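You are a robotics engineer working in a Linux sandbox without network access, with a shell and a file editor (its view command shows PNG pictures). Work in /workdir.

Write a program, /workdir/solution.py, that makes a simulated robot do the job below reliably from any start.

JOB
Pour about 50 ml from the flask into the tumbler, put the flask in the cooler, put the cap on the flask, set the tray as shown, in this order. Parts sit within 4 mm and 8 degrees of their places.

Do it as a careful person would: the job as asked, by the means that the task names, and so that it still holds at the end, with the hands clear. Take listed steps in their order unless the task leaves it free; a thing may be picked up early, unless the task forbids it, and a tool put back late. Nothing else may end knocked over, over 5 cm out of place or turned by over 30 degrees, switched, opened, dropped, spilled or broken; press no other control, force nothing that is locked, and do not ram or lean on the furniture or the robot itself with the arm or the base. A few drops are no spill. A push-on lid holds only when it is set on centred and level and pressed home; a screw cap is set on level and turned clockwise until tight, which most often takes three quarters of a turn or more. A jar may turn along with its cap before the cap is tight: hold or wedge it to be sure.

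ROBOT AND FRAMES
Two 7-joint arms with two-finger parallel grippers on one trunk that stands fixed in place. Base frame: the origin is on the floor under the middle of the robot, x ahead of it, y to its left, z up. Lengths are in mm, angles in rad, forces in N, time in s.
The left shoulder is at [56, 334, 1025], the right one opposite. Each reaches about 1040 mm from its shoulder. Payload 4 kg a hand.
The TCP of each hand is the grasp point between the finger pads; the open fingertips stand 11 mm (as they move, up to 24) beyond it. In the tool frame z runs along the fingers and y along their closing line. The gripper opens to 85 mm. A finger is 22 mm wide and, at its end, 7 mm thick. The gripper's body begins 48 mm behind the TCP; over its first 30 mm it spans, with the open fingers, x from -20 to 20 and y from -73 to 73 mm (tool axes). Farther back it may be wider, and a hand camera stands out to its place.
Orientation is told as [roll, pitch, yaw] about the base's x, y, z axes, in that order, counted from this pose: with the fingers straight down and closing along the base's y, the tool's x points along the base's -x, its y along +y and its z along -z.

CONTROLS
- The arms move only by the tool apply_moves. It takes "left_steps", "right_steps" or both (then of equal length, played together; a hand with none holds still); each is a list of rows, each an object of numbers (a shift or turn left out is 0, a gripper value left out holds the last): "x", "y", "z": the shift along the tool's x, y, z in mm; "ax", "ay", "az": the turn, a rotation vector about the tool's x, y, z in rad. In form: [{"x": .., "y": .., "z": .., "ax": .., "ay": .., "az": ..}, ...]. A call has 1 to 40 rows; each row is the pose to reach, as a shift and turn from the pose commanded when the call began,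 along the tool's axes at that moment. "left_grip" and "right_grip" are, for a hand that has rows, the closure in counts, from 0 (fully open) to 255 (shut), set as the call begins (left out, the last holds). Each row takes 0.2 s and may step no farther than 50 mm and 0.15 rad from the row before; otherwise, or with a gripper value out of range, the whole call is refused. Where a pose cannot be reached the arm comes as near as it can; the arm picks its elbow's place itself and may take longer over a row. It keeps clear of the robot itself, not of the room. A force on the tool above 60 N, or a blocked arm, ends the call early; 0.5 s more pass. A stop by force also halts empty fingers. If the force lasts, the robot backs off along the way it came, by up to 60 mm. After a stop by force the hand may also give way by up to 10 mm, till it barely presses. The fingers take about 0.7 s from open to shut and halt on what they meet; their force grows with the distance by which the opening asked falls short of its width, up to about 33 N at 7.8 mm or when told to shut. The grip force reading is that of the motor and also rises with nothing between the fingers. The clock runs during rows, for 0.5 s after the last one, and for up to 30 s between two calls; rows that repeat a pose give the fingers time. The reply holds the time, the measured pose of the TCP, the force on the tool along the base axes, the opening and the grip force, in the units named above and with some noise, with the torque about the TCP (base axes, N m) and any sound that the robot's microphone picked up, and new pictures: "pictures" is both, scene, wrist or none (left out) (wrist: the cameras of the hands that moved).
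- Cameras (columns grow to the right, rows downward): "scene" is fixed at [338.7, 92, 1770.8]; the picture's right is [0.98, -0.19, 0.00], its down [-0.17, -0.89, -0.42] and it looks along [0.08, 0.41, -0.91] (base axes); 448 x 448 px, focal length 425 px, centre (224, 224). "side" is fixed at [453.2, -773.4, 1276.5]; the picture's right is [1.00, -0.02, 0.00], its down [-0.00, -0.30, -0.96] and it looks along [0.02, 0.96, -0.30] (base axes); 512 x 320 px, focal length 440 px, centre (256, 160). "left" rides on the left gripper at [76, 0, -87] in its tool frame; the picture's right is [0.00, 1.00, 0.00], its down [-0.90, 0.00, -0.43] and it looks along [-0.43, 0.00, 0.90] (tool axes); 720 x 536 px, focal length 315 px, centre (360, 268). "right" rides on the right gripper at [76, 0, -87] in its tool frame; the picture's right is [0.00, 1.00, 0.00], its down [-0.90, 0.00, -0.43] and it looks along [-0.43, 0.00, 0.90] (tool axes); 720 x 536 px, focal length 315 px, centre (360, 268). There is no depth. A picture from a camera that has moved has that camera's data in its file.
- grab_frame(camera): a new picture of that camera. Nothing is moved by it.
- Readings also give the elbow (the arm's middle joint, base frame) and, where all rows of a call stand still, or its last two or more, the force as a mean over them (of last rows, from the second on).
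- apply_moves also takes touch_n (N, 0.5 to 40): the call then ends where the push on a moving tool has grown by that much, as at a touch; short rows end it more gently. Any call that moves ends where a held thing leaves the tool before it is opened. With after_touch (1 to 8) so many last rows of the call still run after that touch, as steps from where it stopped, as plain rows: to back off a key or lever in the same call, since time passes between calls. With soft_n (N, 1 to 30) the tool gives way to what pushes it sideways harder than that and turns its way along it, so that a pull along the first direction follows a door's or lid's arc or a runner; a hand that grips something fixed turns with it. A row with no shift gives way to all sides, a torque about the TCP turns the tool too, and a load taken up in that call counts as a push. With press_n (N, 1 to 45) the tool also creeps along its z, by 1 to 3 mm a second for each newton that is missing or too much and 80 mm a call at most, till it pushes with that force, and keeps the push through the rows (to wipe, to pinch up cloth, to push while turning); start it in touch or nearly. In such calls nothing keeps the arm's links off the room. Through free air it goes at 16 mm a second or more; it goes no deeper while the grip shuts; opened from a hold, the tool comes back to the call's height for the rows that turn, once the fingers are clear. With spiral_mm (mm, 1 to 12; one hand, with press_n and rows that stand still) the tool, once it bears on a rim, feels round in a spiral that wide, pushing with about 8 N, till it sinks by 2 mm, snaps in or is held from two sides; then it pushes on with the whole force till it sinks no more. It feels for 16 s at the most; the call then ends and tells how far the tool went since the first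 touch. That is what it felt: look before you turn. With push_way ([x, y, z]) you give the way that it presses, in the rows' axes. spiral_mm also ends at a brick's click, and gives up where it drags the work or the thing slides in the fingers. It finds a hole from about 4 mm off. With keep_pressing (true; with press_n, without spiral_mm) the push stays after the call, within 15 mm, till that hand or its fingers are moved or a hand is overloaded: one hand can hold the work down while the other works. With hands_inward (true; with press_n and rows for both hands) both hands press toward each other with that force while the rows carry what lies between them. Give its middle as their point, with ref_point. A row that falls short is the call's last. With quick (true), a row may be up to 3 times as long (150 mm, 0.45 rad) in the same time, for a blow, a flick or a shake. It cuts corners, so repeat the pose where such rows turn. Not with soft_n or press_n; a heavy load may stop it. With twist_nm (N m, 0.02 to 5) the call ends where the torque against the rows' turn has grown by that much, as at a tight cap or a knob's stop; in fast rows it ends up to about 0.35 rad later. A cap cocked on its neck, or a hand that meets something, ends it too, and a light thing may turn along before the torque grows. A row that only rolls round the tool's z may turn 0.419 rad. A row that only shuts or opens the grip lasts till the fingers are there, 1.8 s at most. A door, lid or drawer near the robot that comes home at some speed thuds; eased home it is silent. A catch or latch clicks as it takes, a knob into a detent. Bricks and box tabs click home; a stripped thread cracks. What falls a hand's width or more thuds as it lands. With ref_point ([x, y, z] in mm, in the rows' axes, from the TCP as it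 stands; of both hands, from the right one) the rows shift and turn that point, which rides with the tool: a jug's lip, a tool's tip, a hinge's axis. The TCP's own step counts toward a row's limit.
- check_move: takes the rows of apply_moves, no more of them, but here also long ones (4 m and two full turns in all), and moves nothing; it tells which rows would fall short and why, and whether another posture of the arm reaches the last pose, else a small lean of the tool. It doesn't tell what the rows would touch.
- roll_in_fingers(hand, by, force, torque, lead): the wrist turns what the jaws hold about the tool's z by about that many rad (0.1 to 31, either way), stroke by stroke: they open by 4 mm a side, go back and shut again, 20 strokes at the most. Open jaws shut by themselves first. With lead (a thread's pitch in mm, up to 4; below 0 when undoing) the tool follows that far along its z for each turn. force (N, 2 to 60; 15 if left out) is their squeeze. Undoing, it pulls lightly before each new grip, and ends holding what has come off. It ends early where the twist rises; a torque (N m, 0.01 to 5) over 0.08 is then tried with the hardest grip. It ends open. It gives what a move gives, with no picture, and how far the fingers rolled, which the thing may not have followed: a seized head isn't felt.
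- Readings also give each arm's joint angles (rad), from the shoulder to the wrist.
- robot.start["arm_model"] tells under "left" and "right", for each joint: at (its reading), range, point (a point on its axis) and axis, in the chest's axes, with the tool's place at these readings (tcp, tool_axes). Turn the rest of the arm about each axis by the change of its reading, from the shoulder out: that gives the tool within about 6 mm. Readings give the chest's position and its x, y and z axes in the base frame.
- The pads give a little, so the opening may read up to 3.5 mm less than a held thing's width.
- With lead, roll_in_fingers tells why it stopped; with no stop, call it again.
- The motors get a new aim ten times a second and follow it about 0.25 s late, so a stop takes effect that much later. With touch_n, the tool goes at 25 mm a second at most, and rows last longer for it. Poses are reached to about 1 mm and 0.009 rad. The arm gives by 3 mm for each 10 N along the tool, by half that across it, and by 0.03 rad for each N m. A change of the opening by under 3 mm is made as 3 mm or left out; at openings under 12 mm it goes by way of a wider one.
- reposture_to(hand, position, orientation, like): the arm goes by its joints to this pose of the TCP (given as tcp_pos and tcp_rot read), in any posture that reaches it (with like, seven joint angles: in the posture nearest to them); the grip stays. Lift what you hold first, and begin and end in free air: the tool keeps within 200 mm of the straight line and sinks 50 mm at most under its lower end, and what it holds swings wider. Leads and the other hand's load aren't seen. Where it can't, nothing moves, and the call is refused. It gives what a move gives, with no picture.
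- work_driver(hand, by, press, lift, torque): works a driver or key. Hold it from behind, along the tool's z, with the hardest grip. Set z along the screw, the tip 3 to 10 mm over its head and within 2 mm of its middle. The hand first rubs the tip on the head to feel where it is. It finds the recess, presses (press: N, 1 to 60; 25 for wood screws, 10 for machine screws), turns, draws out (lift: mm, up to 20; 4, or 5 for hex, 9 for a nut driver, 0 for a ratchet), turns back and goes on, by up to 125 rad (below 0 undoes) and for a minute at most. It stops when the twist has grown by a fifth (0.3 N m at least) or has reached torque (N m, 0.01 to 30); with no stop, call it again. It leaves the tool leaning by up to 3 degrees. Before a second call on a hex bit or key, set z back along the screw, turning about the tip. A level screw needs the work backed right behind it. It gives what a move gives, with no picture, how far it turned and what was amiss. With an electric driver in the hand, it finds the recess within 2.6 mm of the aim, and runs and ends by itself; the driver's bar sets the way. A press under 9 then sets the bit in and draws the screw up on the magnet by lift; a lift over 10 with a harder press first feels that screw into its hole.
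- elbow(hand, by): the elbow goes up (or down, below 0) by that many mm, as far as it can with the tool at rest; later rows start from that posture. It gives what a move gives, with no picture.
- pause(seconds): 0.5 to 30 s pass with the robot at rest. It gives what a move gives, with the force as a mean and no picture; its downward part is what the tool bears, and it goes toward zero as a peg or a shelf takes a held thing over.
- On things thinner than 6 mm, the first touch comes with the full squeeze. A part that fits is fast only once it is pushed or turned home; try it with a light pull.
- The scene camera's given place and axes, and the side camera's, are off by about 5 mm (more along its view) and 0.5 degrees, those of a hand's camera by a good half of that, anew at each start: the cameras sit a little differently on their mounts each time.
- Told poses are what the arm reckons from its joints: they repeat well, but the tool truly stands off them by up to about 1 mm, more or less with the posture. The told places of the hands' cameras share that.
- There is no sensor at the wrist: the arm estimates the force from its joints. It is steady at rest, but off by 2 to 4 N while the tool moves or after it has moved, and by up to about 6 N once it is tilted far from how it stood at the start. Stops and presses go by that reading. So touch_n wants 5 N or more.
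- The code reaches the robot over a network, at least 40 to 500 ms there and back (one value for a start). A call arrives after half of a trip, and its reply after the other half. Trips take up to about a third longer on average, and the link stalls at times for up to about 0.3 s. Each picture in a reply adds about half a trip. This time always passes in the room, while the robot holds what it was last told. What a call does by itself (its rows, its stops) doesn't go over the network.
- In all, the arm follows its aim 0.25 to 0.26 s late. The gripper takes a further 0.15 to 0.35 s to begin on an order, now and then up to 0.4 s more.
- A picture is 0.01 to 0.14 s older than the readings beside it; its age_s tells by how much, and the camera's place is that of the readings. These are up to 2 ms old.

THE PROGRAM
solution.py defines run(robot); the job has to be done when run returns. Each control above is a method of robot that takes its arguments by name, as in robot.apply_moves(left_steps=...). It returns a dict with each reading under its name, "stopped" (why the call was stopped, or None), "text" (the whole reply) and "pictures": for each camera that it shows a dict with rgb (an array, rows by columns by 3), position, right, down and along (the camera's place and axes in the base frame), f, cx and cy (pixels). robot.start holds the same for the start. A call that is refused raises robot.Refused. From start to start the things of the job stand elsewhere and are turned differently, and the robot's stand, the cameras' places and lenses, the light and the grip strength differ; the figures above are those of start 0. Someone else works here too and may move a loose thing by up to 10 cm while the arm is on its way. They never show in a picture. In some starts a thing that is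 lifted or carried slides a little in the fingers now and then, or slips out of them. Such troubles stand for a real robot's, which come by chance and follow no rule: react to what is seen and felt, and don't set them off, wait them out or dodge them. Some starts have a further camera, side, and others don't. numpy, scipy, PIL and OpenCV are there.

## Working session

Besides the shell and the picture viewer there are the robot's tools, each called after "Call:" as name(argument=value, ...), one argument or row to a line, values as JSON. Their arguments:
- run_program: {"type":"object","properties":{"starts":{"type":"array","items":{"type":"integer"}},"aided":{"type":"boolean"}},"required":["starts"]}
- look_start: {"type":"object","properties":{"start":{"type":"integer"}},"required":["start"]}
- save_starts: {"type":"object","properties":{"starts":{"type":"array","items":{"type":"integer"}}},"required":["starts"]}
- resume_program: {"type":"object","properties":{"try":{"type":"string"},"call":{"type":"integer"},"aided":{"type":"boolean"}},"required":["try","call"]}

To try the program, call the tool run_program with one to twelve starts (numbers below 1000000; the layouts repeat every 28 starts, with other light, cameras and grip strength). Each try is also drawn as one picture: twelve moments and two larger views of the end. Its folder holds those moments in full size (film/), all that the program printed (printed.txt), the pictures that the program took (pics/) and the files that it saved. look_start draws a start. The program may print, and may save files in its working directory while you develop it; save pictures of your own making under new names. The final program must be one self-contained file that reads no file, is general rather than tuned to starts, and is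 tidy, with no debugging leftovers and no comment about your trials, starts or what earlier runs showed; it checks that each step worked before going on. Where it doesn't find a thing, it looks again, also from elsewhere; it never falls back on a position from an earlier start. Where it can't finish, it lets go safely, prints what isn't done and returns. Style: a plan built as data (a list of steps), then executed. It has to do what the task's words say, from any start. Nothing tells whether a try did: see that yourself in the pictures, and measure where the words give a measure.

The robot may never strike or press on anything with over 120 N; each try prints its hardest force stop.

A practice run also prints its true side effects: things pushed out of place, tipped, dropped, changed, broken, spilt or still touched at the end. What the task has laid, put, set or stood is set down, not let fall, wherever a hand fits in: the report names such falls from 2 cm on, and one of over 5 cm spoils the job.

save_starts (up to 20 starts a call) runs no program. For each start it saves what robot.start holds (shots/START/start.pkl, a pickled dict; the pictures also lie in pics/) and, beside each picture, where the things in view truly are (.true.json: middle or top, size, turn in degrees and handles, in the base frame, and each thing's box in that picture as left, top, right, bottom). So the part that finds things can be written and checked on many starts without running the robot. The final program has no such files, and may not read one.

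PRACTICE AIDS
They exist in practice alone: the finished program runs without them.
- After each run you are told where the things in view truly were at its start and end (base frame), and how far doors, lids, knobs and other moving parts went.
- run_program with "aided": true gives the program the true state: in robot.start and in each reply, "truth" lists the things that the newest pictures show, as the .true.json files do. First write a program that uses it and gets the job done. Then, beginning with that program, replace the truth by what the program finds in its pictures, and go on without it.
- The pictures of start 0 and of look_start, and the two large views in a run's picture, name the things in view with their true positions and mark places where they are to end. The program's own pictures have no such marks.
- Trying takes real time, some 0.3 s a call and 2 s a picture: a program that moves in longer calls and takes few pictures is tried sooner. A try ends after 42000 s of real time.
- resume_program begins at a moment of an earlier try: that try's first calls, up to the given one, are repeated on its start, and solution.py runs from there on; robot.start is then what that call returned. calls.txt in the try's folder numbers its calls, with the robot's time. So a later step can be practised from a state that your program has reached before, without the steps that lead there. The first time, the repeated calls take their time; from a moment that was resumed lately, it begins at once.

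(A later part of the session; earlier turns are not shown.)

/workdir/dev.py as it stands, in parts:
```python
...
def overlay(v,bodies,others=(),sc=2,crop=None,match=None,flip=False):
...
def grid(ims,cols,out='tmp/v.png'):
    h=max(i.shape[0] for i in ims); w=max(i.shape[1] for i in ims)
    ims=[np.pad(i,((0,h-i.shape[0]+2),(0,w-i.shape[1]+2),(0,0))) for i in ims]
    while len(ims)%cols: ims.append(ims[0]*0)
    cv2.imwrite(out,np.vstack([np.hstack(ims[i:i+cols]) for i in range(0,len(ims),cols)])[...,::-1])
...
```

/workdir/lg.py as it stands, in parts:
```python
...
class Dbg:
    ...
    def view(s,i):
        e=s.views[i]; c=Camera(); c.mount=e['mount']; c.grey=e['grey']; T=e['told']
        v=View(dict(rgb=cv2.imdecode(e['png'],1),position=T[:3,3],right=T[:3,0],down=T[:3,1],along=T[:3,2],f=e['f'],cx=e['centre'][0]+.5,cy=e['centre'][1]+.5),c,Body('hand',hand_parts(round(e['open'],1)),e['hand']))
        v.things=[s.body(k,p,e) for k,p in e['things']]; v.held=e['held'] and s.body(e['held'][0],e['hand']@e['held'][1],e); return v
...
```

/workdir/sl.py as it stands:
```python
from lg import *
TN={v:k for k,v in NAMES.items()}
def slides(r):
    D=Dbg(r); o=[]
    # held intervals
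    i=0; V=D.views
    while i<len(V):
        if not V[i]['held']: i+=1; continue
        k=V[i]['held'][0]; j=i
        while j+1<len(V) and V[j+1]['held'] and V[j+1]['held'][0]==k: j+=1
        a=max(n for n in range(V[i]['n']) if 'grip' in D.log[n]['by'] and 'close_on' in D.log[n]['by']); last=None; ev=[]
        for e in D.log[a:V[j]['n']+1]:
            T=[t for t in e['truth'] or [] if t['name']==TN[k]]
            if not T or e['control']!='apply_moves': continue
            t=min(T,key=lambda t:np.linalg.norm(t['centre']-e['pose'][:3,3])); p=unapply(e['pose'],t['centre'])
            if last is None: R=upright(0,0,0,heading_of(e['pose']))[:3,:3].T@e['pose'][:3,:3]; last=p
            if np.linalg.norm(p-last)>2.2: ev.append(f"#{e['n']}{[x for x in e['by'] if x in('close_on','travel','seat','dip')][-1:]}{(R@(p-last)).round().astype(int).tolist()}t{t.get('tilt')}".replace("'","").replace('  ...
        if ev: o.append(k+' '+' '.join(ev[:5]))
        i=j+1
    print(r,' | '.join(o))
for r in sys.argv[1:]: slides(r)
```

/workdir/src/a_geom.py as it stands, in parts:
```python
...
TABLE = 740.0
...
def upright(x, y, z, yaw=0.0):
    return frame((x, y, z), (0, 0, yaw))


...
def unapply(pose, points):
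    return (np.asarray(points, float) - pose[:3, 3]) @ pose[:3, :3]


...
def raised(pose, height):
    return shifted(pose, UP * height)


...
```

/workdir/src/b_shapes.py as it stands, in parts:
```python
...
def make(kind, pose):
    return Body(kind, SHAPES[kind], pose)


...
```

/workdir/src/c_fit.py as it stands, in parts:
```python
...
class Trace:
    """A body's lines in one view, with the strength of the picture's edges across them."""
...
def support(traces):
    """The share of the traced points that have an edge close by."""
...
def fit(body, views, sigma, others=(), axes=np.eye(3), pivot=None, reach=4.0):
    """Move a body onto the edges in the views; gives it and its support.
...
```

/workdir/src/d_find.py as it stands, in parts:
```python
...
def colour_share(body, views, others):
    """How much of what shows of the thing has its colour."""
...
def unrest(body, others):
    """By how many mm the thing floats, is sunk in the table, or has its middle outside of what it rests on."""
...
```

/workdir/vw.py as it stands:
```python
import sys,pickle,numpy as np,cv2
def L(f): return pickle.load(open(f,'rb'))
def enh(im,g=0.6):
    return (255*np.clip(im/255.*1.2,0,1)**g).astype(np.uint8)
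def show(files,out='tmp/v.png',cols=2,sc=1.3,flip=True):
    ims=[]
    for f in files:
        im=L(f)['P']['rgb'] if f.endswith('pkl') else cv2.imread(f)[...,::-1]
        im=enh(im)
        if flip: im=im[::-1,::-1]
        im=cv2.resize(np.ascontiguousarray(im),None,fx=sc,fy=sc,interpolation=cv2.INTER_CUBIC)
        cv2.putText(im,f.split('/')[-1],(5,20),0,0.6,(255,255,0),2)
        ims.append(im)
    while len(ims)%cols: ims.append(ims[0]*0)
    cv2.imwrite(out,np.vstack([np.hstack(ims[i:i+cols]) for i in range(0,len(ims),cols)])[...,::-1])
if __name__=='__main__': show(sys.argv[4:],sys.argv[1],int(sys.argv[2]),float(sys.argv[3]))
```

Call:
run_program(
  starts=[92,95,96,100,103,105,106,107,109,110,111,93],
  aided=true,
)

```text
start 92: the program ran to its end; ended at 581 s after 336 calls; force stops 0; side effects: none; picture: runs/016_start92/film.png
truly, at the start (base frame, mm): flask middle [118.0, -656.0, 809.0], turned -163.0 degrees; tumbler middle [378.0, -381.0, 774.0], turned 37.0 degrees; cooler top [470.0, -549.0, 748.0], turned 45.0 degrees; bamboo drinks tray middle [479.0, -484.0, 760.0], turned -135.0 degrees; wooden saucer middle [572.0, -290.0, 748.0], turned -147.0 degrees; wooden saucer middle [734.0, -146.0, 748.0], turned -156.0 degrees; blue tea cup middle [661.0, -359.0, 774.0], turned -20.0 degrees; drink stirrer middle [671.0, -256.0, 799.0], turned -135.0 degrees; drink stirrer middle [704.0, -290.0, 799.0], turned -135.0 degrees; smoked plum pot middle [307.0, -638.0, 758.0], turned -123.0 degrees; toothpick pot middle [252.0, -536.0, 769.0], turned -65.0 degrees; wooden pot lid middle [211.0, -745.0, 755.0], turned 149.0 degrees; carrying handle middle [716.0, -245.0, 833.0], turned -135.0 degrees; folded blue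 t-shirt middle [757.0, 71.0, 770.0], turned -134.0 degrees; leaflet middle [644.0, -631.0, 873.0], turned -134.0 degrees; folded white t-shirt middle [766.0, 71.0, 750.0], turned -136.0 degrees
truly, at the end (base frame, mm): flask middle [469.0, -550.0, 817.0], turned 45.0 degrees; tumbler middle [521.0, -386.0, 794.0], turned 52.0 degrees; cooler top [470.0, -549.0, 748.0], turned 45.0 degrees; bamboo drinks tray middle [479.0, -484.0, 760.0], turned -135.0 degrees; wooden saucer middle [578.0, -445.0, 756.0], turned -147.0 degrees; wooden saucer middle [520.0, -386.0, 756.0], turned 100.0 degrees; blue tea cup middle [578.0, -445.0, 794.0], turned -36.0 degrees; drink stirrer middle [488.0, -441.0, 802.0], turned -151.0 degrees; drink stirrer middle [521.0, -477.0, 802.0], turned 119.0 degrees; smoked plum pot middle [379.0, -526.0, 766.0], turned -63.0 degrees; toothpick pot middle [431.0, -600.0, 777.0], turned 104.0 degrees; wooden pot lid middle [379.0, -526.0, 794.0], turned -165.0 degrees; carrying handle middle [479.0, -484.0, 836.0], turned -135.0 degrees; cap middle [469.0, -550.0, 881.0], turned -18.0 degrees; leaflet middle [644.0, -631.0, 873.0], turned -134.0 degrees
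level 66.05516727065037 [-0.9 -1.  64.1] 0.5975959993659578
poured 0.0 of 131.9
poured 45.9 of 89.8
pressed True 'snap' -0.0
pressed True 'snap' -0.1
pressed True 'snap' 0.3
juice int 33 | flask in  12 1.6 | cap on th 33 0.0 | far sauce 21 0.1 | near sauc 22 0.6 | cup on th 21 0.4 | tumbler o 21 1.3 | plum pot 21 0.4 | lid on th 27 0.0 | toothpick 22 0.6 | far stirr 21 2.5 | near stir 22 0.6 | handle 33 0.0

start 95: the program ran to its end; ended at 718 s after 344 calls; force stops 0; side effects: none; picture: runs/016_start95/film.png
truly, at the start (base frame, mm): flask middle [332.0, -684.0, 809.0], turned 128.0 degrees; tumbler middle [270.0, -546.0, 774.0], turned -157.0 degrees; cooler top [476.0, -545.0, 748.0], turned 46.0 degrees; bamboo drinks tray middle [484.0, -480.0, 760.0], turned -134.0 degrees; wooden saucer middle [596.0, -305.0, 748.0], turned -11.0 degrees; wooden saucer middle [662.0, -376.0, 748.0], turned -64.0 degrees; blue tea cup middle [768.0, -334.0, 774.0], turned 169.0 degrees; drink stirrer middle [635.0, -203.0, 799.0], turned -145.0 degrees; drink stirrer middle [662.0, -242.0, 799.0], turned -145.0 degrees; smoked plum pot middle [166.0, -571.0, 758.0], turned 111.0 degrees; toothpick pot middle [279.0, -716.0, 769.0], turned 134.0 degrees; wooden pot lid middle [273.0, -804.0, 755.0], turned 133.0 degrees; carrying handle middle [681.0, -200.0, 833.0], turned -145.0 degrees; drilled block middle [666.0, -210.0, 756.0], turned -55.0 degrees; cap middle [210.0, -666.0, 748.0], turned -129.0 degrees
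truly, at the end (base frame, mm): flask middle [478.0, -544.0, 817.0], turned -44.0 degrees; tumbler middle [523.0, -382.0, 794.0], turned -109.0 degrees; cooler top [476.0, -545.0, 748.0], turned 46.0 degrees; bamboo drinks tray middle [484.0, -480.0, 760.0], turned -134.0 degrees; wooden saucer middle [524.0, -381.0, 756.0], turned -10.0 degrees; wooden saucer middle [583.0, -439.0, 756.0], turned -63.0 degrees; blue tea cup middle [583.0, -439.0, 794.0], turned 155.0 degrees; drink stirrer middle [492.0, -437.0, 802.0], turned -134.0 degrees; drink stirrer middle [527.0, -471.0, 802.0], turned -149.0 degrees; smoked plum pot middle [386.0, -523.0, 766.0], turned 95.0 degrees; toothpick pot middle [437.0, -596.0, 777.0], turned 150.0 degrees; wooden pot lid middle [386.0, -523.0, 793.0], turned 164.0 degrees; carrying handle middle [484.0, -480.0, 836.0], turned -134.0 degrees; cap middle [478.0, -544.0, 881.0], turned -99.0 degrees; leaflet middle [652.0, -618.0, 873.0], turned -136.0 degrees
level 56.44964729669857 [ 1.7 -3.3 55.6] 0.43484189266479667
poured 0.0 of 113.6
poured 48.1 of 71.7
pressed True 'snap' -1.0
tumbler on the near saucer: the tumbler is not in the fingers; trying again
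pressed True 'snap' -2.0
pressed True 'snap' -0.4
juice int 35 | flask in  12 1.5 | cap on th 36 0.0 | far sauce 21 0.7 | near sauc 21 0.3 | cup on th 21 0.6 | tumbler o 33 1.4 | plum pot 21 0.4 | lid on th 27 0.0 | toothpick 21 0.3 | far stirr 21 0.6 | near stir 21 0.1 | handle 28 0.0

start 96: the program ran to its end; ended at 918 s after 450 calls; force stops 0; side effects: none; picture: runs/016_start96/film.png
truly, at the start (base frame, mm): flask middle [678.0, -456.0, 809.0], turned -76.0 degrees; tumbler middle [848.0, -324.0, 774.0], turned 102.0 degrees; cooler top [693.0, -83.0, 748.0], turned 96.0 degrees; bamboo drinks tray middle [648.0, -36.0, 760.0], turned -84.0 degrees; wooden saucer middle [635.0, 171.0, 748.0], turned -177.0 degrees; wooden saucer middle [812.0, 283.0, 748.0], turned 85.0 degrees; blue tea cup middle [771.0, 207.0, 774.0], turned -94.0 degrees; drink stirrer middle [602.0, 244.0, 799.0], turned -94.0 degrees; drink stirrer middle [650.0, 241.0, 799.0], turned -94.0 degrees; smoked plum pot middle [690.0, -247.0, 758.0], turned -142.0 degrees; toothpick pot middle [590.0, -262.0, 769.0], turned 68.0 degrees; wooden pot lid middle [590.0, -337.0, 755.0], turned 62.0 degrees; carrying handle middle [628.0, 282.0, 833.0], turned -94.0 degrees; drilled block middle [627.0, 264.0, 756.0], turned -4.0 degrees
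truly, at the end (base frame, mm): flask middle [691.0, -83.0, 817.0], turned 6.0 degrees; tumbler middle [594.0, 58.0, 794.0], turned 93.0 degrees; cooler top [693.0, -83.0, 748.0], turned 96.0 degrees; bamboo drinks tray middle [648.0, -36.0, 760.0], turned -84.0 degrees; wooden saucer middle [678.0, 66.0, 756.0], turned 95.0 degrees; wooden saucer middle [596.0, 58.0, 756.0], turned 18.0 degrees; blue tea cup middle [678.0, 66.0, 794.0], turned -102.0 degrees; drink stirrer middle [622.0, -3.0, 802.0], turned -39.0 degrees; drink stirrer middle [668.0, 3.0, 802.0], turned 171.0 degrees; smoked plum pot middle [620.0, -139.0, 766.0], turned -90.0 degrees; toothpick pot middle [708.0, -145.0, 777.0], turned 120.0 degrees; wooden pot lid middle [620.0, -139.0, 794.0], turned 69.0 degrees; carrying handle middle [648.0, -36.0, 836.0], turned -83.0 degrees; scrubbing brush middle [465.0, -570.0, 779.0], turned -90.0 degrees; folded blue t-shirt middle [485.0, 536.0, 770.0], turned -89.0 degrees; handle divider middle [610.0, -545.0, 809.0], turned -90.0 degrees
level 62.82996243842092 [ 0.3 -0.9 60.9] 0.5343262609185356
poured 0.0 of 125.0
poured 51.9 of 83.3
pressed True 'snap' 0.2
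far saucer: the saucer is not in the fingers; trying again
fallen saucer 1.19 (array([632.6, 175.2, 748.2]), 'tilt 0')
pressed True 'snap' -0.1
pressed True 'snap' 0.4
juice int 53 | flask in  12 2.2 | cap on th 32 0.0 | far sauce 83 0.3 | near sauc 21 0.6 | cup on th 21 0.8 | tumbler o 44 2.3 | plum pot 21 0.5 | lid on th 27 0.0 | toothpick 21 0.6 | far stirr 24 1.1 | near stir 22 2.4 | handle 28 0.0

start 100: the program ran to its end; ended at 626 s after 344 calls; force stops 0; side effects: none; picture: runs/016_start100/film.png
truly, at the start (base frame, mm): flask middle [806.0, 400.0, 809.0], turned -150.0 degrees; tumbler middle [618.0, 367.0, 774.0], turned 45.0 degrees; cooler top [521.0, 463.0, 748.0], turned 134.0 degrees; bamboo drinks tray middle [456.0, 473.0, 760.0], turned -46.0 degrees; wooden saucer middle [266.0, 581.0, 748.0], turned 18.0 degrees; wooden saucer middle [362.0, 836.0, 748.0], turned -64.0 degrees; blue tea cup middle [333.0, 659.0, 774.0], turned -19.0 degrees; drink stirrer middle [220.0, 653.0, 799.0], turned -48.0 degrees; drink stirrer middle [255.0, 685.0, 799.0], turned -48.0 degrees; smoked plum pot middle [576.0, 248.0, 758.0], turned 169.0 degrees; toothpick pot middle [688.0, 309.0, 769.0], turned 99.0 degrees; wooden pot lid middle [666.0, 131.0, 755.0], turned 35.0 degrees; carrying handle middle [210.0, 699.0, 833.0], turned -48.0 degrees; leaflet middle [628.0, 635.0, 873.0], turned -45.0 degrees; scrubbing brush middle [696.0, -39.0, 779.0], turned -45.0 degrees
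truly, at the end (base frame, mm): flask middle [523.0, 465.0, 817.0], turned -135.0 degrees; tumbler middle [359.0, 515.0, 794.0], turned 75.0 degrees; cooler top [521.0, 463.0, 748.0], turned 134.0 degrees; bamboo drinks tray middle [456.0, 473.0, 760.0], turned -46.0 degrees; wooden saucer middle [418.0, 572.0, 756.0], turned -43.0 degrees; wooden saucer middle [359.0, 515.0, 756.0], turned -126.0 degrees; blue tea cup middle [418.0, 571.0, 794.0], turned -37.0 degrees; drink stirrer middle [414.0, 483.0, 802.0], turned 29.0 degrees; drink stirrer middle [447.0, 517.0, 802.0], turned 29.0 degrees; smoked plum pot middle [497.0, 374.0, 766.0], turned 127.0 degrees; toothpick pot middle [571.0, 424.0, 777.0], turned -128.0 degrees; wooden pot lid middle [497.0, 374.0, 794.0], turned 48.0 degrees; carrying handle middle [456.0, 473.0, 836.0], turned -46.0 degrees; cap middle [523.0, 465.0, 881.0], turned 135.0 degrees; leaflet middle [628.0, 635.0, 873.0], turned -45.0 degrees
level 50.00950451921881 [ 0.3 -1.9 53.4] 0.5175783021425561
poured 0.0 of 108.8
poured 39.3 of 66.0
poured 44.7 of 52.4
poured 50.6 of 47.5
pressed True 'snap' -0.4
pressed True 'snap' -0.1
pressed True 'snap' 0.3
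juice int 46 | flask in  12 2.3 | cap on th 35 0.0 | far sauce 21 0.6 | near sauc 21 0.3 | cup on th 21 0.3 | tumbler o 21 1.0 | plum pot 21 0.5 | lid on th 27 0.0 | toothpick 22 0.5 | far stirr 21 0.4 | near stir 21 0.9 | handle 29 0.0

start 103: the program ran to its end; ended at 577 s after 329 calls; force stops 0; side effects: none; picture: runs/016_start103/film.png
truly, at the start (base frame, mm): flask middle [261.0, -589.0, 809.0], turned 99.0 degrees; tumbler middle [428.0, -331.0, 774.0], turned 56.0 degrees; cooler top [483.0, -532.0, 748.0], turned 47.0 degrees; bamboo drinks tray middle [490.0, -467.0, 760.0], turned -133.0 degrees; wooden saucer middle [743.0, -160.0, 748.0], turned -56.0 degrees; wooden saucer middle [563.0, -245.0, 748.0], turned -16.0 degrees; blue tea cup middle [681.0, -383.0, 774.0], turned -133.0 degrees; drink stirrer middle [721.0, -322.0, 799.0], turned -128.0 degrees; drink stirrer middle [759.0, -351.0, 799.0], turned -128.0 degrees; smoked plum pot middle [290.0, -461.0, 758.0], turned -49.0 degrees; toothpick pot middle [297.0, -764.0, 769.0], turned 15.0 degrees; wooden pot lid middle [360.0, -629.0, 755.0], turned -136.0 degrees; carrying handle middle [764.0, -305.0, 833.0], turned -128.0 degrees; leaflet middle [635.0, -629.0, 873.0], turned -135.0 degrees
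truly, at the end (base frame, mm): flask middle [485.0, -532.0, 817.0], turned 47.0 degrees; tumbler middle [527.0, -366.0, 794.0], turned 58.0 degrees; cooler top [483.0, -532.0, 748.0], turned 47.0 degrees; bamboo drinks tray middle [490.0, -467.0, 760.0], turned -133.0 degrees; wooden saucer middle [527.0, -366.0, 756.0], turned -158.0 degrees; wooden saucer middle [587.0, -423.0, 756.0], turned 43.0 degrees; blue tea cup middle [587.0, -423.0, 794.0], turned -146.0 degrees; drink stirrer middle [532.0, -456.0, 802.0], turned 113.0 degrees; drink stirrer middle [498.0, -423.0, 802.0], turned -148.0 degrees; smoked plum pot middle [392.0, -513.0, 766.0], turned -93.0 degrees; toothpick pot middle [446.0, -583.0, 777.0], turned 92.0 degrees; wooden pot lid middle [392.0, -513.0, 794.0], turned -134.0 degrees; carrying handle middle [490.0, -467.0, 836.0], turned -133.0 degrees; cap middle [485.0, -532.0, 881.0], turned 63.0 degrees; leaflet middle [635.0, -629.0, 873.0], turned -135.0 degrees
level 53.76349926577609 [ 0.7 -0.4 54.6] 0.5668157941804671
poured 0.0 of 111.4
poured 45.9 of 69.3
pressed True 'snap' 0.4
pressed True 'snap' -0.3
pressed True 'snap' 0.1
juice int 33 | flask in  12 1.6 | cap on th 27 0.0 | far sauce 27 0.2 | near sauc 21 1.3 | cup on th 21 0.0 | tumbler o 21 0.3 | plum pot 22 1.1 | lid on th 27 0.0 | toothpick 21 0.1 | far stirr 21 0.4 | near stir 22 0.9 | handle 28 0.0

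start 105: the program ran to its end; ended at 667 s after 361 calls; force stops 0; side effects: none; picture: runs/016_start105/film.png
truly, at the start (base frame, mm): flask middle [629.0, -396.0, 809.0], turned -12.0 degrees; tumbler middle [603.0, -315.0, 774.0], turned -165.0 degrees; cooler top [660.0, -158.0, 748.0], turned 87.0 degrees; bamboo drinks tray middle [622.0, -104.0, 760.0], turned -93.0 degrees; wooden saucer middle [523.0, 95.0, 748.0], turned -97.0 degrees; wooden saucer middle [626.0, 133.0, 748.0], turned 68.0 degrees; blue tea cup middle [784.0, 203.0, 774.0], turned 38.0 degrees; drink stirrer middle [602.0, 224.0, 799.0], turned -91.0 degrees; drink stirrer middle [650.0, 223.0, 799.0], turned -91.0 degrees; smoked plum pot middle [518.0, -386.0, 758.0], turned -107.0 degrees; toothpick pot middle [484.0, -163.0, 769.0], turned -70.0 degrees; wooden pot lid middle [722.0, -443.0, 755.0], turned 95.0 degrees; carrying handle middle [626.0, 264.0, 833.0], turned -91.0 degrees
truly, at the end (base frame, mm): flask middle [662.0, -158.0, 817.0], turned -4.0 degrees; tumbler middle [586.0, -4.0, 794.0], turned -138.0 degrees; cooler top [660.0, -158.0, 748.0], turned 87.0 degrees; bamboo drinks tray middle [623.0, -104.0, 760.0], turned -93.0 degrees; wooden saucer middle [668.0, -8.0, 756.0], turned -84.0 degrees; wooden saucer middle [587.0, -4.0, 756.0], turned 35.0 degrees; blue tea cup middle [668.0, -9.0, 794.0], turned 21.0 degrees; drink stirrer middle [646.0, -68.0, 802.0], turned -167.0 degrees; drink stirrer middle [600.0, -66.0, 802.0], turned -33.0 degrees; smoked plum pot middle [578.0, -202.0, 766.0], turned -48.0 degrees; toothpick pot middle [665.0, -221.0, 777.0], turned 48.0 degrees; wooden pot lid middle [578.0, -202.0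, 793.0], turned 123.0 degrees; carrying handle middle [623.0, -104.0, 836.0], turned -93.0 degrees; handle divider middle [560.0, -595.0, 809.0], turned -90.0 degrees; folded blue t-shirt middle [435.0, 486.0, 770.0], turned -89.0 degrees; scrubbing brush middle [415.0, -620.0, 779.0], turned -90.0 degrees
level 54.06201707132209 [ 0.6 -0.3 52.4] 0.5055957922431202
poured 0.0 of 106.7
poured 40.9 of 64.1
poured 47.6 of 53.7
pressed True 'snap' 0.3
pressed True 'snap' -1.1
pressed True 'snap' 0.4
juice int 43 | flask in  12 1.5 | cap on th 29 0.0 | far sauce 24 0.2 | near sauc 21 0.2 | cup on th 21 0.5 | tumbler o 25 0.2 | plum pot 21 0.2 | lid on th 27 0.0 | toothpick 21 0.3 | far stirr 22 0.6 | near stir 25 0.5 | handle 28 0.0

start 106: the program ran to its end; ended at 739 s after 380 calls; force stops 0; side effects: none; picture: runs/016_start106/film.png
truly, at the start (base frame, mm): flask middle [547.0, -299.0, 809.0], turned -22.0 degrees; tumbler middle [724.0, -480.0, 774.0], turned 96.0 degrees; cooler top [624.0, -140.0, 748.0], turned 97.0 degrees; bamboo drinks tray middle [578.0, -93.0, 760.0], turned -83.0 degrees; wooden saucer middle [719.0, 313.0, 748.0], turned 6.0 degrees; wooden saucer middle [631.0, 124.0, 748.0], turned 131.0 degrees; blue tea cup middle [867.0, 173.0, 774.0], turned -46.0 degrees; drink stirrer middle [591.0, 203.0, 799.0], turned -90.0 degrees; drink stirrer middle [639.0, 203.0, 799.0], turned -90.0 degrees; smoked plum pot middle [541.0, -460.0, 758.0], turned 149.0 degrees; toothpick pot middle [654.0, -336.0, 769.0], turned 106.0 degrees; wooden pot lid middle [788.0, -405.0, 755.0], turned -179.0 degrees; carrying handle middle [615.0, 243.0, 833.0], turned -90.0 degrees
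truly, at the end (base frame, mm): flask middle [625.0, -140.0, 817.0], turned -82.0 degrees; tumbler middle [526.0, -1.0, 794.0], turned 147.0 degrees; cooler top [624.0, -140.0, 748.0], turned 97.0 degrees; bamboo drinks tray middle [578.0, -93.0, 760.0], turned -83.0 degrees; wooden saucer middle [526.0, 0.0, 756.0], turned -47.0 degrees; wooden saucer middle [607.0, 10.0, 756.0], turned 123.0 degrees; blue tea cup middle [607.0, 11.0, 794.0], turned -9.0 degrees; drink stirrer middle [598.0, -53.0, 802.0], turned -39.0 degrees; drink stirrer middle [550.0, -59.0, 802.0], turned -38.0 degrees; smoked plum pot middle [550.0, -197.0, 766.0], turned -129.0 degrees; toothpick pot middle [640.0, -201.0, 777.0], turned 143.0 degrees; wooden pot lid middle [551.0, -197.0, 794.0], turned -112.0 degrees; carrying handle middle [578.0, -93.0, 836.0], turned -83.0 degrees; handle divider middle [560.0, -595.0, 809.0], turned -90.0 degrees; folded blue t-shirt middle [435.0, 486.0, 770.0], turned -89.0 degrees; scrubbing brush middle [415.0, -620.0, 779.0], turned -90.0 degrees
level 67.05404850272237 [-0.1 -1.1 66.3] 0.5244075195248448
poured 0.0 of 136.8
poured 41.8 of 94.2
poured 48.1 of 84.9
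pressed True 'snap' 0.0
pressed True 'snap' 0.3
pressed True 'snap' -0.3
juice int 60 | flask in  12 0.9 | cap on th 31 0.0 | far sauce 22 1.0 | near sauc 21 0.0 | cup on th 21 1.1 | tumbler o 25 0.4 | plum pot 21 0.4 | lid on th 27 0.0 | toothpick 21 0.8 | far stirr 24 0.6 | near stir 21 0.4 | handle 28 0.0

start 107: the program ran to its end; ended at 698 s after 362 calls; force stops 0; side effects: none; picture: runs/016_start107/film.png
truly, at the start (base frame, mm): flask middle [587.0, -346.0, 809.0], turned -158.0 degrees; tumbler middle [670.0, -407.0, 774.0], turned -99.0 degrees; cooler top [660.0, -177.0, 748.0], turned 91.0 degrees; bamboo drinks tray middle [619.0, -126.0, 760.0], turned -89.0 degrees; wooden saucer middle [570.0, 279.0, 748.0], turned -175.0 degrees; wooden saucer middle [581.0, 76.0, 748.0], turned 6.0 degrees; blue tea cup middle [847.0, 121.0, 774.0], turned -68.0 degrees; drink stirrer middle [631.0, 158.0, 799.0], turned -96.0 degrees; drink stirrer middle [678.0, 153.0, 799.0], turned -96.0 degrees; smoked plum pot middle [818.0, -466.0, 758.0], turned -162.0 degrees; toothpick pot middle [593.0, -417.0, 769.0], turned -66.0 degrees; wooden pot lid middle [673.0, -504.0, 755.0], turned 149.0 degrees; carrying handle middle [659.0, 196.0, 833.0], turned -96.0 degrees; cap middle [575.0, -487.0, 748.0], turned -167.0 degrees; drilled block middle [657.0, 178.0, 756.0], turned -6.0 degrees; handle divider middle [610.0, -645.0, 809.0], turned -90.0 degrees
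truly, at the end (base frame, mm): flask middle [660.0, -178.0, 817.0], turned -179.0 degrees; tumbler middle [577.0, -30.0, 794.0], turned -67.0 degrees; cooler top [660.0, -177.0, 748.0], turned 91.0 degrees; bamboo drinks tray middle [619.0, -126.0, 760.0], turned -89.0 degrees; wooden saucer middle [577.0, -30.0, 756.0], turned 96.0 degrees; wooden saucer middle [659.0, -28.0, 756.0], turned -8.0 degrees; blue tea cup middle [660.0, -28.0, 794.0], turned -22.0 degrees; drink stirrer middle [642.0, -88.0, 802.0], turned -179.0 degrees; drink stirrer middle [595.0, -90.0, 802.0], turned 151.0 degrees; smoked plum pot middle [582.0, -226.0, 766.0], turned -178.0 degrees; toothpick pot middle [669.0, -240.0, 777.0], turned 54.0 degrees; wooden pot lid middle [582.0, -226.0, 793.0], turned 165.0 degrees; carrying handle middle [619.0, -126.0, 836.0], turned -89.0 degrees; folded blue t-shirt middle [485.0, 436.0, 770.0], turned -89.0 degrees; handle divider middle [610.0, -645.0, 809.0], turned -90.0 degrees; scrubbing brush middle [465.0, -670.0, 779.0], turned -90.0 degrees
level 59.4943041140898 [ 1.2  3.4 58. ] 0.4787058938399448
poured 0.0 of 118.8
poured 45.5 of 76.6
pressed True 'snap' -0.1
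pressed True 'snap' -1.3
pressed True 'snap' 1.1
juice int 35 | flask in  12 1.4 | cap on th 34 0.0 | far sauce 24 0.4 | near sauc 21 1.0 | cup on th 22 0.6 | tumbler o 26 0.3 | plum pot 27 0.3 | lid on th 27 0.0 | toothpick 21 0.4 | far stirr 21 0.7 | near stir 25 1.1 | handle 27 0.0

start 109: the program ran to its end; ended at 666 s after 366 calls; force stops 0; side effects: none; picture: runs/016_start109/film.png
truly, at the start (base frame, mm): flask middle [523.0, -396.0, 809.0], turned -103.0 degrees; tumbler middle [568.0, -304.0, 774.0], turned -179.0 degrees; cooler top [647.0, -140.0, 748.0], turned 87.0 degrees; bamboo drinks tray middle [610.0, -86.0, 760.0], turned -93.0 degrees; wooden saucer middle [531.0, 140.0, 748.0], turned 14.0 degrees; wooden saucer middle [636.0, 119.0, 748.0], turned -103.0 degrees; blue tea cup middle [806.0, 175.0, 774.0], turned 115.0 degrees; drink stirrer middle [565.0, 210.0, 799.0], turned -87.0 degrees; drink stirrer middle [613.0, 213.0, 799.0], turned -87.0 degrees; smoked plum pot middle [650.0, -476.0, 758.0], turned 121.0 degrees; toothpick pot middle [752.0, -438.0, 769.0], turned -167.0 degrees; wooden pot lid middle [655.0, -311.0, 755.0], turned 180.0 degrees; carrying handle middle [586.0, 251.0, 833.0], turned -87.0 degrees; handle divider middle [560.0, -595.0, 809.0], turned -90.0 degrees; cap middle [527.0, -512.0, 748.0], turned -162.0 degrees; scrubbing brush middle [415.0, -620.0, 779.0], turned -90.0 degrees
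truly, at the end (base frame, mm): flask middle [649.0, -140.0, 817.0], turned 177.0 degrees; tumbler middle [573.0, 13.0, 794.0], turned -152.0 degrees; cooler top [647.0, -140.0, 748.0], turned 87.0 degrees; bamboo drinks tray middle [610.0, -86.0, 760.0], turned -93.0 degrees; wooden saucer middle [574.0, 13.0, 756.0], turned 27.0 degrees; wooden saucer middle [656.0, 8.0, 756.0], turned -135.0 degrees; blue tea cup middle [656.0, 8.0, 794.0], turned 98.0 degrees; drink stirrer middle [588.0, -48.0, 802.0], turned -33.0 degrees; drink stirrer middle [636.0, -50.0, 802.0], turned -167.0 degrees; smoked plum pot middle [565.0, -184.0, 766.0], turned -167.0 degrees; toothpick pot middle [653.0, -203.0, 777.0], turned -35.0 degrees; wooden pot lid middle [565.0, -184.0, 793.0], turned 177.0 degrees; carrying handle middle [610.0, -86.0, 836.0], turned -93.0 degrees; handle divider middle [560.0, -595.0, 809.0], turned -90.0 degrees; folded blue t-shirt middle [435.0, 486.0, 770.0], turned -89.0 degrees; scrubbing brush middle [415.0, -620.0, 779.0], turned -90.0 degrees
level 54.659975000893496 [ 0.1  0.  54.2] 0.5354184653206282
poured 0.0 of 110.5
poured 43.8 of 68.1
poured 45.9 of 58.3
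pressed True 'snap' 0.3
pressed True 'snap' -1.8
pressed True 'snap' 1.0
juice int 39 | flask in  12 0.9 | cap on th 37 0.0 | far sauce 24 0.7 | near sauc 21 0.8 | cup on th 21 0.3 | tumbler o 24 0.8 | plum pot 21 0.5 | lid on th 27 0.0 | toothpick 22 0.5 | far stirr 22 1.4 | near stir 25 0.6 | handle 29 0.0

start 110: the program ran to its end; ended at 847 s after 432 calls; force stops 0; side effects: none; picture: runs/016_start110/film.png
truly, at the start (base frame, mm): flask middle [504.0, -339.0, 809.0], turned -100.0 degrees; tumbler middle [515.0, -247.0, 774.0], turned -86.0 degrees; cooler top [661.0, -103.0, 748.0], turned 84.0 degrees; bamboo drinks tray middle [627.0, -47.0, 760.0], turned -96.0 degrees; wooden saucer middle [624.0, 170.0, 748.0], turned -58.0 degrees; wooden saucer middle [788.0, 254.0, 748.0], turned 52.0 degrees; blue tea cup middle [646.0, 371.0, 774.0], turned 123.0 degrees; drink stirrer middle [541.0, 256.0, 799.0], turned -90.0 degrees; drink stirrer middle [589.0, 256.0, 799.0], turned -90.0 degrees; smoked plum pot middle [673.0, -275.0, 758.0], turned -112.0 degrees; toothpick pot middle [833.0, -323.0, 769.0], turned -142.0 degrees; wooden pot lid middle [590.0, -412.0, 755.0], turned -4.0 degrees; carrying handle middle [565.0, 296.0, 833.0], turned -90.0 degrees; handle divider middle [560.0, -545.0, 809.0], turned -90.0 degrees; scrubbing brush middle [415.0, -570.0, 779.0], turned -90.0 degrees; slotted stand middle [560.0, -545.0, 752.0], turned -90.0 degrees
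truly, at the end (base frame, mm): flask middle [661.0, -102.0, 817.0], turned 174.0 degrees; tumbler middle [596.0, 55.0, 794.0], turned -47.0 degrees; cooler top [661.0, -103.0, 748.0], turned 84.0 degrees; bamboo drinks tray middle [627.0, -47.0, 760.0], turned -96.0 degrees; wooden saucer middle [678.0, 47.0, 756.0], turned -94.0 degrees; wooden saucer middle [596.0, 56.0, 756.0], turned 1.0 degrees; blue tea cup middle [679.0, 47.0, 794.0], turned 76.0 degrees; drink stirrer middle [608.0, -7.0, 802.0], turned -35.0 degrees; drink stirrer middle [653.0, -14.0, 802.0], turned 174.0 degrees; smoked plum pot middle [577.0, -141.0, 766.0], turned -58.0 degrees; toothpick pot middle [663.0, -167.0, 777.0], turned -72.0 degrees; wooden pot lid middle [577.0, -141.0, 793.0], turned 37.0 degrees; carrying handle middle [627.0, -47.0, 836.0], turned -96.0 degrees; handle divider middle [560.0, -545.0, 809.0], turned -90.0 degrees; scrubbing brush middle [415.0, -570.0, 779.0], turned -90.0 degrees; folded blue t-shirt middle [435.0, 536.0, 770.0], turned -89.0 degrees
level 55.28208252156446 [ 0.2 -0.3 55.2] 0.5641539700691953
poured 0.0 of 112.7
poured 43.8 of 70.3
poured 50.2 of 64.3
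pressed True 'snap' 1.0
cup on the far saucer: the cup is not in the fingers; trying again
fallen cup 0.81 (array([645.4, 376.5, 772.9]), 'tilt 0')
pressed True 'snap' -0.7
pressed True 'snap' 0.7
juice int 50 | flask in  12 0.7 | cap on th 35 0.0 | far sauce 24 0.7 | near sauc 21 0.8 | cup on th 78 0.4 | tumbler o 24 0.3 | plum pot 21 1.1 | lid on th 27 0.0 | toothpick 21 0.6 | far stirr 22 0.1 | near stir 26 1.3 | handle 28 0.0

start 111: the program ran to its end; ended at 719 s after 358 calls; force stops 0; side effects: none; picture: runs/016_start111/film.png
truly, at the start (base frame, mm): flask middle [517.0, -430.0, 809.0], turned 163.0 degrees; tumbler middle [487.0, -321.0, 774.0], turned 9.0 degrees; cooler top [660.0, -147.0, 748.0], turned 90.0 degrees; bamboo drinks tray middle [620.0, -95.0, 760.0], turned -90.0 degrees; wooden saucer middle [554.0, 150.0, 748.0], turned -15.0 degrees; wooden saucer middle [677.0, 138.0, 748.0], turned -168.0 degrees; blue tea cup middle [812.0, 197.0, 774.0], turned -142.0 degrees; drink stirrer middle [588.0, 237.0, 799.0], turned -85.0 degrees; drink stirrer middle [636.0, 241.0, 799.0], turned -85.0 degrees; smoked plum pot middle [580.0, -328.0, 758.0], turned -67.0 degrees; toothpick pot middle [792.0, -363.0, 769.0], turned 73.0 degrees; wooden pot lid middle [652.0, -486.0, 755.0], turned -22.0 degrees; carrying handle middle [609.0, 279.0, 833.0], turned -85.0 degrees; leaflet middle [844.0, -95.0, 873.0], turned -90.0 degrees; drilled block middle [610.0, 261.0, 756.0], turned 5.0 degrees; handle divider middle [560.0, -595.0, 809.0], turned -90.0 degrees
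truly, at the end (base frame, mm): flask middle [663.0, -146.0, 817.0], turned 91.0 degrees; tumbler middle [579.0, 3.0, 794.0], turned 38.0 degrees; cooler top [660.0, -147.0, 748.0], turned 90.0 degrees; bamboo drinks tray middle [620.0, -95.0, 760.0], turned -90.0 degrees; wooden saucer middle [579.0, 3.0, 756.0], turned -45.0 degrees; wooden saucer middle [661.0, 2.0, 756.0], turned 161.0 degrees; blue tea cup middle [663.0, 2.0, 794.0], turned -157.0 degrees; drink stirrer middle [644.0, -57.0, 802.0], turned -165.0 degrees; drink stirrer middle [596.0, -58.0, 802.0], turned -29.0 degrees; smoked plum pot middle [580.0, -195.0, 766.0], turned -7.0 degrees; toothpick pot middle [668.0, -210.0, 777.0], turned 117.0 degrees; wooden pot lid middle [580.0, -195.0, 793.0], turned 9.0 degrees; carrying handle middle [620.0, -95.0, 836.0], turned -90.0 degrees; handle divider middle [560.0, -595.0, 809.0], turned -90.0 degrees; folded blue t-shirt middle [435.0, 486.0, 770.0], turned -89.0 degrees; scrubbing brush middle [415.0, -620.0, 779.0], turned -90.0 degrees
level 60.30852881999863 [-0.  -0.3 64.2] 0.4990698116399365
poured 0.0 of 132.2
poured 39.3 of 89.4
poured 46.4 of 76.9
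pressed True 'snap' -1.2
pressed True 'snap' -2.6
pressed True 'snap' -0.0
juice int 40 | flask in  12 2.3 | cap on th 30 0.0 | far sauce 24 0.4 | near sauc 21 0.1 | cup on th 21 1.3 | tumbler o 24 0.3 | plum pot 21 0.2 | lid on th 27 0.0 | toothpick 21 0.1 | far stirr 22 1.1 | near stir 25 1.0 | handle 27 0.0

start 93: the program ran to its end; ended at 601 s after 338 calls; force stops 0; side effects: none; picture: runs/016_start93/film.png
truly, at the start (base frame, mm): flask middle [360.0, -728.0, 809.0], turned 124.0 degrees; tumbler middle [290.0, -552.0, 774.0], turned -135.0 degrees; cooler top [512.0, -491.0, 748.0], turned 43.0 degrees; bamboo drinks tray middle [523.0, -427.0, 760.0], turned -137.0 degrees; wooden saucer middle [599.0, -214.0, 748.0], turned 96.0 degrees; wooden saucer middle [704.0, -318.0, 748.0], turned -110.0 degrees; blue tea cup middle [851.0, -178.0, 774.0], turned -46.0 degrees; drink stirrer middle [718.0, -219.0, 799.0], turned -137.0 degrees; drink stirrer middle [751.0, -254.0, 799.0], turned -137.0 degrees; smoked plum pot middle [375.0, -582.0, 758.0], turned 162.0 degrees; toothpick pot middle [376.0, -361.0, 769.0], turned 50.0 degrees; wooden pot lid middle [218.0, -671.0, 755.0], turned 83.0 degrees; carrying handle middle [764.0, -209.0, 833.0], turned -137.0 degrees; cap middle [345.0, -413.0, 748.0], turned -32.0 degrees; leaflet middle [706.0, -550.0, 873.0], turned -134.0 degrees
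truly, at the end (base frame, mm): flask middle [514.0, -492.0, 817.0], turned 134.0 degrees; tumbler middle [566.0, -330.0, 794.0], turned -91.0 degrees; cooler top [512.0, -491.0, 748.0], turned 43.0 degrees; bamboo drinks tray middle [523.0, -427.0, 760.0], turned -137.0 degrees; wooden saucer middle [566.0, -330.0, 756.0], turned 80.0 degrees; wooden saucer middle [623.0, -389.0, 756.0], turned -111.0 degrees; blue tea cup middle [624.0, -390.0, 794.0], turned 13.0 degrees; drink stirrer middle [565.0, -419.0, 802.0], turned 149.0 degrees; drink stirrer middle [533.0, -383.0, 802.0], turned 133.0 degrees; smoked plum pot middle [423.0, -466.0, 766.0], turned -140.0 degrees; toothpick pot middle [472.0, -541.0, 777.0], turned 169.0 degrees; wooden pot lid middle [423.0, -466.0, 793.0], turned 97.0 degrees; carrying handle middle [523.0, -427.0, 836.0], turned -137.0 degrees; cap middle [514.0, -492.0, 881.0], turned 27.0 degrees; leaflet middle [706.0, -550.0, 873.0], turned -134.0 degrees
level 78.50014071763644 [-1.1  0.7 73.3] 0.44718925923855074
poured 0.0 of 151.8
poured 38.0 of 108.8
poured 47.2 of 95.7
pressed True 'snap' -0.5
pressed True 'snap' -2.0
pressed True 'snap' -0.5
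juice int 40 | flask in  12 1.2 | cap on th 28 0.0 | far sauce 21 0.7 | near sauc 21 0.5 | cup on th 22 1.4 | tumbler o 27 0.8 | plum pot 21 0.3 | lid on th 27 0.0 | toothpick 22 0.7 | far stirr 22 0.1 | near stir 21 0.5 | handle 28 0.0
```

```bash
cd /workdir && cp -r src src_016 && cat > ev.py <<'E'
from lg import *
import sys
def around(r,name,a=4,b=3):
    D=Dbg(r); L=D.log
    for n in [e['n'] for e in L if 'left the tool' in str(e['extra'])]:
        print(r,n)
        for e in L[n-a:n+b]:
            if e['control']!='apply_moves': continue
            T=[(t['centre'],t['tilt']) for t in e['truth'] or [] if name in t['name']]
            print('  ',e['n'],'/'.join(e['by'][-4:-1]),e['rows'],e['pose'][:3,3],e['open'],str(e['extra'].get('stopped',''))[:18],e['extra'].get('heard',''),T)
if __name__=='__main__':
    for r,k in zip(sys.argv[1::2],sys.argv[2::2]): around(r,k)
E
python3 ev.py 016_start95 tumbler 016_start96 saucer 016_start110 cup; python3 sl.py $(cd runs; ls -d 016_*) 2>&1 | cut -c1-260
```

```text
016_start95 177
   173 take/move/follow 2 [ 269.5 -545.5  842.9] 64.4   [([270.0, -546.0, 774.0], 0)]
   174 take/move/follow 9 [ 269.6 -545.   808.4] 64.4   [([270.0, -546.0, 774.0], 0)]
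   176 take/close_on/grip 1 [ 269.7 -545.2  808.7] 53.0   [([270.0, -546.0, 774.0], 0)]
   177 rise/move/follow 5 [ 269.8 -546.6  831.3] 1.2 stopped in row 5 (  [([281.0, -536.0, 774.0], 0)]
   178 rise/move/follow 6 [ 269.5 -545.5  831.3] 0.0 stopped in row 1 (  [([282.0, -535.0, 774.0], 0)]
016_start95 178
   174 take/move/follow 9 [ 269.6 -545.   808.4] 64.4   [([270.0, -546.0, 774.0], 0)]
   176 take/close_on/grip 1 [ 269.7 -545.2  808.7] 53.0   [([270.0, -546.0, 774.0], 0)]
   177 rise/move/follow 5 [ 269.8 -546.6  831.3] 1.2 stopped in row 5 (  [([281.0, -536.0, 774.0], 0)]
   178 rise/move/follow 6 [ 269.5 -545.5  831.3] 0.0 stopped in row 1 (  [([282.0, -535.0, 774.0], 0)]
   180 go/travel/follow 8 [ 318.2 -594.1  973.1] 84.2   [([282.0, -535.0, 774.0], 0)]
016_start96 143
   139 take/move/follow 2 [635.3 170.5 790.9] 69.2   [([635.0, 171.0, 748.0], 0), ([812.0, 283.0, 748.0], 0)]
   140 take/move/follow 7 [634.6 169.8 768.7] 69.2   [([635.0, 171.0, 748.0], 0), ([812.0, 283.0, 748.0], 0)]
   142 take/close_on/grip 1 [634.7 169.7 769.2] 57.6   [([635.0, 171.0, 748.0], 0), ([812.0, 283.0, 748.0], 0)]
   143 rise/move/follow 5 [634.3 170.1 786.9] 41.2 stopped in row 5 (  [([634.0, 175.0, 748.0], 0), ([812.0, 283.0, 748.0], 0)]
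   144 rise/move/follow 6 [634.7 170.5 847.4] 0.0   [([634.0, 175.0, 748.0], 0), ([812.0, 283.0, 748.0], 0)]
016_start110 187
   183 take/move/follow 2 [646.1 371.1 844.7] 65.5   [([646.0, 371.0, 774.0], 0)]
   184 take/move/follow 9 [646.1 371.5 810.2] 65.5   [([646.0, 371.0, 774.0], 0)]
   186 take/close_on/grip 1 [646.  371.3 810.5] 53.6   [([646.0, 371.0, 774.0], 0)]
   187 rise/move/follow 5 [648.3 369.8 833. ] 29.2 stopped in row 5 (  [([647.0, 373.0, 774.0], 0)]
   188 rise/move/follow 6 [647.4 370.6 892.6] 0.0   [([646.0, 376.0, 774.0], 0)]
016_start100 flask #49[travel][-1,-1,-6]t14 | tumbler #187[close_on][0,0,-14]t0 | picks #259[travel][-1,2,0]t0 | stirrer #305[seat][-2,0,1]t1
016_start103 pot #197[travel][-1,-1,-2]t2
016_start105 
016_start106 
016_start107 cup #177[seat][1,2,1]t0
016_start109 flask #77[travel][-3,0,0]t0
016_start110 flask #65[travel][-1,0,-7]t12 #79[travel][1,-2,1]t14
016_start111 flask #64[travel][1,3,-1]t14 | stirrer #296[seat][1,2,-1]t0
016_start92 flask #50[travel][-1,0,-6]t13
016_start93 flask #51[dip][-2,0,-2]t70 | stirrer #297[travel][1,2,-1]t1
016_start95 flask #60[travel][0,0,-3]t1 | pot #213[travel][0,1,-4]t3
016_start96 flask #81[travel][0,0,-4]t14
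```

```bash
cd /workdir && python3 - <<'E'
from lg import *
D=Dbg('015_start35'); ims=[]
for idx in ((10,11),(18,19)):
    V=[D.view(i) for i in idx]
    T=[t for t in D.log[D.views[idx[0]]['n']]['truth'] if t['name']=='flask'][0]
    P=upright(*T['centre'][:2],TABLE,np.radians(T['yaw']))
    res=[]
    for lv in np.arange(40,85,1.):
        b=make('juice',raised(P,lv)); res.append((support([Trace(v,b,(),3) for v in V]),lv))
    print(idx,T['centre'],[(round(s,2),l) for s,l in sorted(res)[::-1][:6]])
    lv=max(res)[1]
    for v in V: ims.append(overlay(v,[make('juice',raised(P,lv))],sc=3,crop=480,flip=True))
grid(ims,4)
E
```

```text
(10, 11) [723.0, -352.0, 809.0] [(np.float64(0.44), np.float64(73.0)), (np.float64(0.41), np.float64(72.0)), (np.float64(0.4), np.float64(74.0)), (np.float64(0.35), np.float64(75.0)), (np.float64(0.33), np.float64(71.0)), (np.float64(0.32), np.float64(82.0))]
(18, 19) [721.0, -349.0, 809.0] [(np.float64(0.53), np.float64(48.0)), (np.float64(0.51), np.float64(47.0)), (np.float64(0.49), np.float64(49.0)), (np.float64(0.45), np.float64(50.0)), (np.float64(0.41), np.float64(51.0)), (np.float64(0.4), np.float64(46.0))]
```

```bash
cd /workdir && python3 - <<'E'
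from lg import *
import dev
D=Dbg('016_start110'); idx=[i for i,v in enumerate(D.views) if 'look_round' in v['by']]; print(idx)
V=[D.view(i) for i in idx]; others=V[0].things
b=make('cup',upright(646,376,740))
b,s=fit(b,V,(2,2,0,0,0,0),others); print(b.pos,s,colour_share(b,V,others),unrest(b,others))
for v in V: print(np.round(unapply(upright(*b.pos),v.eye)), '%.2f %.2f'%(support([Trace(v,b,others,3)]),colour_share(b,[v],others)))
grid([overlay(v,[b],others,sc=2,crop=400,flip=True) for v in V],4)
D=Dbg('016_start96'); idx=[i for i,v in enumerate(D.views) if 'look_round' in v['by']]
for i in idx: print(np.round(D.view(i).eye-(633,175,740)))
E
```

```text
[45, 46, 47, 48, 49, 50, 51, 52]
[645.4 376.6 740. ] 0.568912751152856 0.52202415 0.0
[  3. -10. 392.] 0.65 0.34
[-130. -111.  349.] 0.49 0.45
[-130. -111.  349.] 0.48 0.46
[-143.   79.  349.] 0.45 0.50
[ 68.   4. 286.] 0.61 0.48
[   3. -123.  264.] 0.69 0.54
[-154.   89.  225.] 0.37 0.66
[-154.   87.  226.] 0.56 0.68
[ -2.  -4. 391.]
[-162.  -57.  347.]
[-162.  -57.  347.]
[-107.  128.  346.]
[ 57. -16. 263.]
[-106.  -74.  236.]
[-172.  -57.  198.]
[-117.  138.  197.]
```

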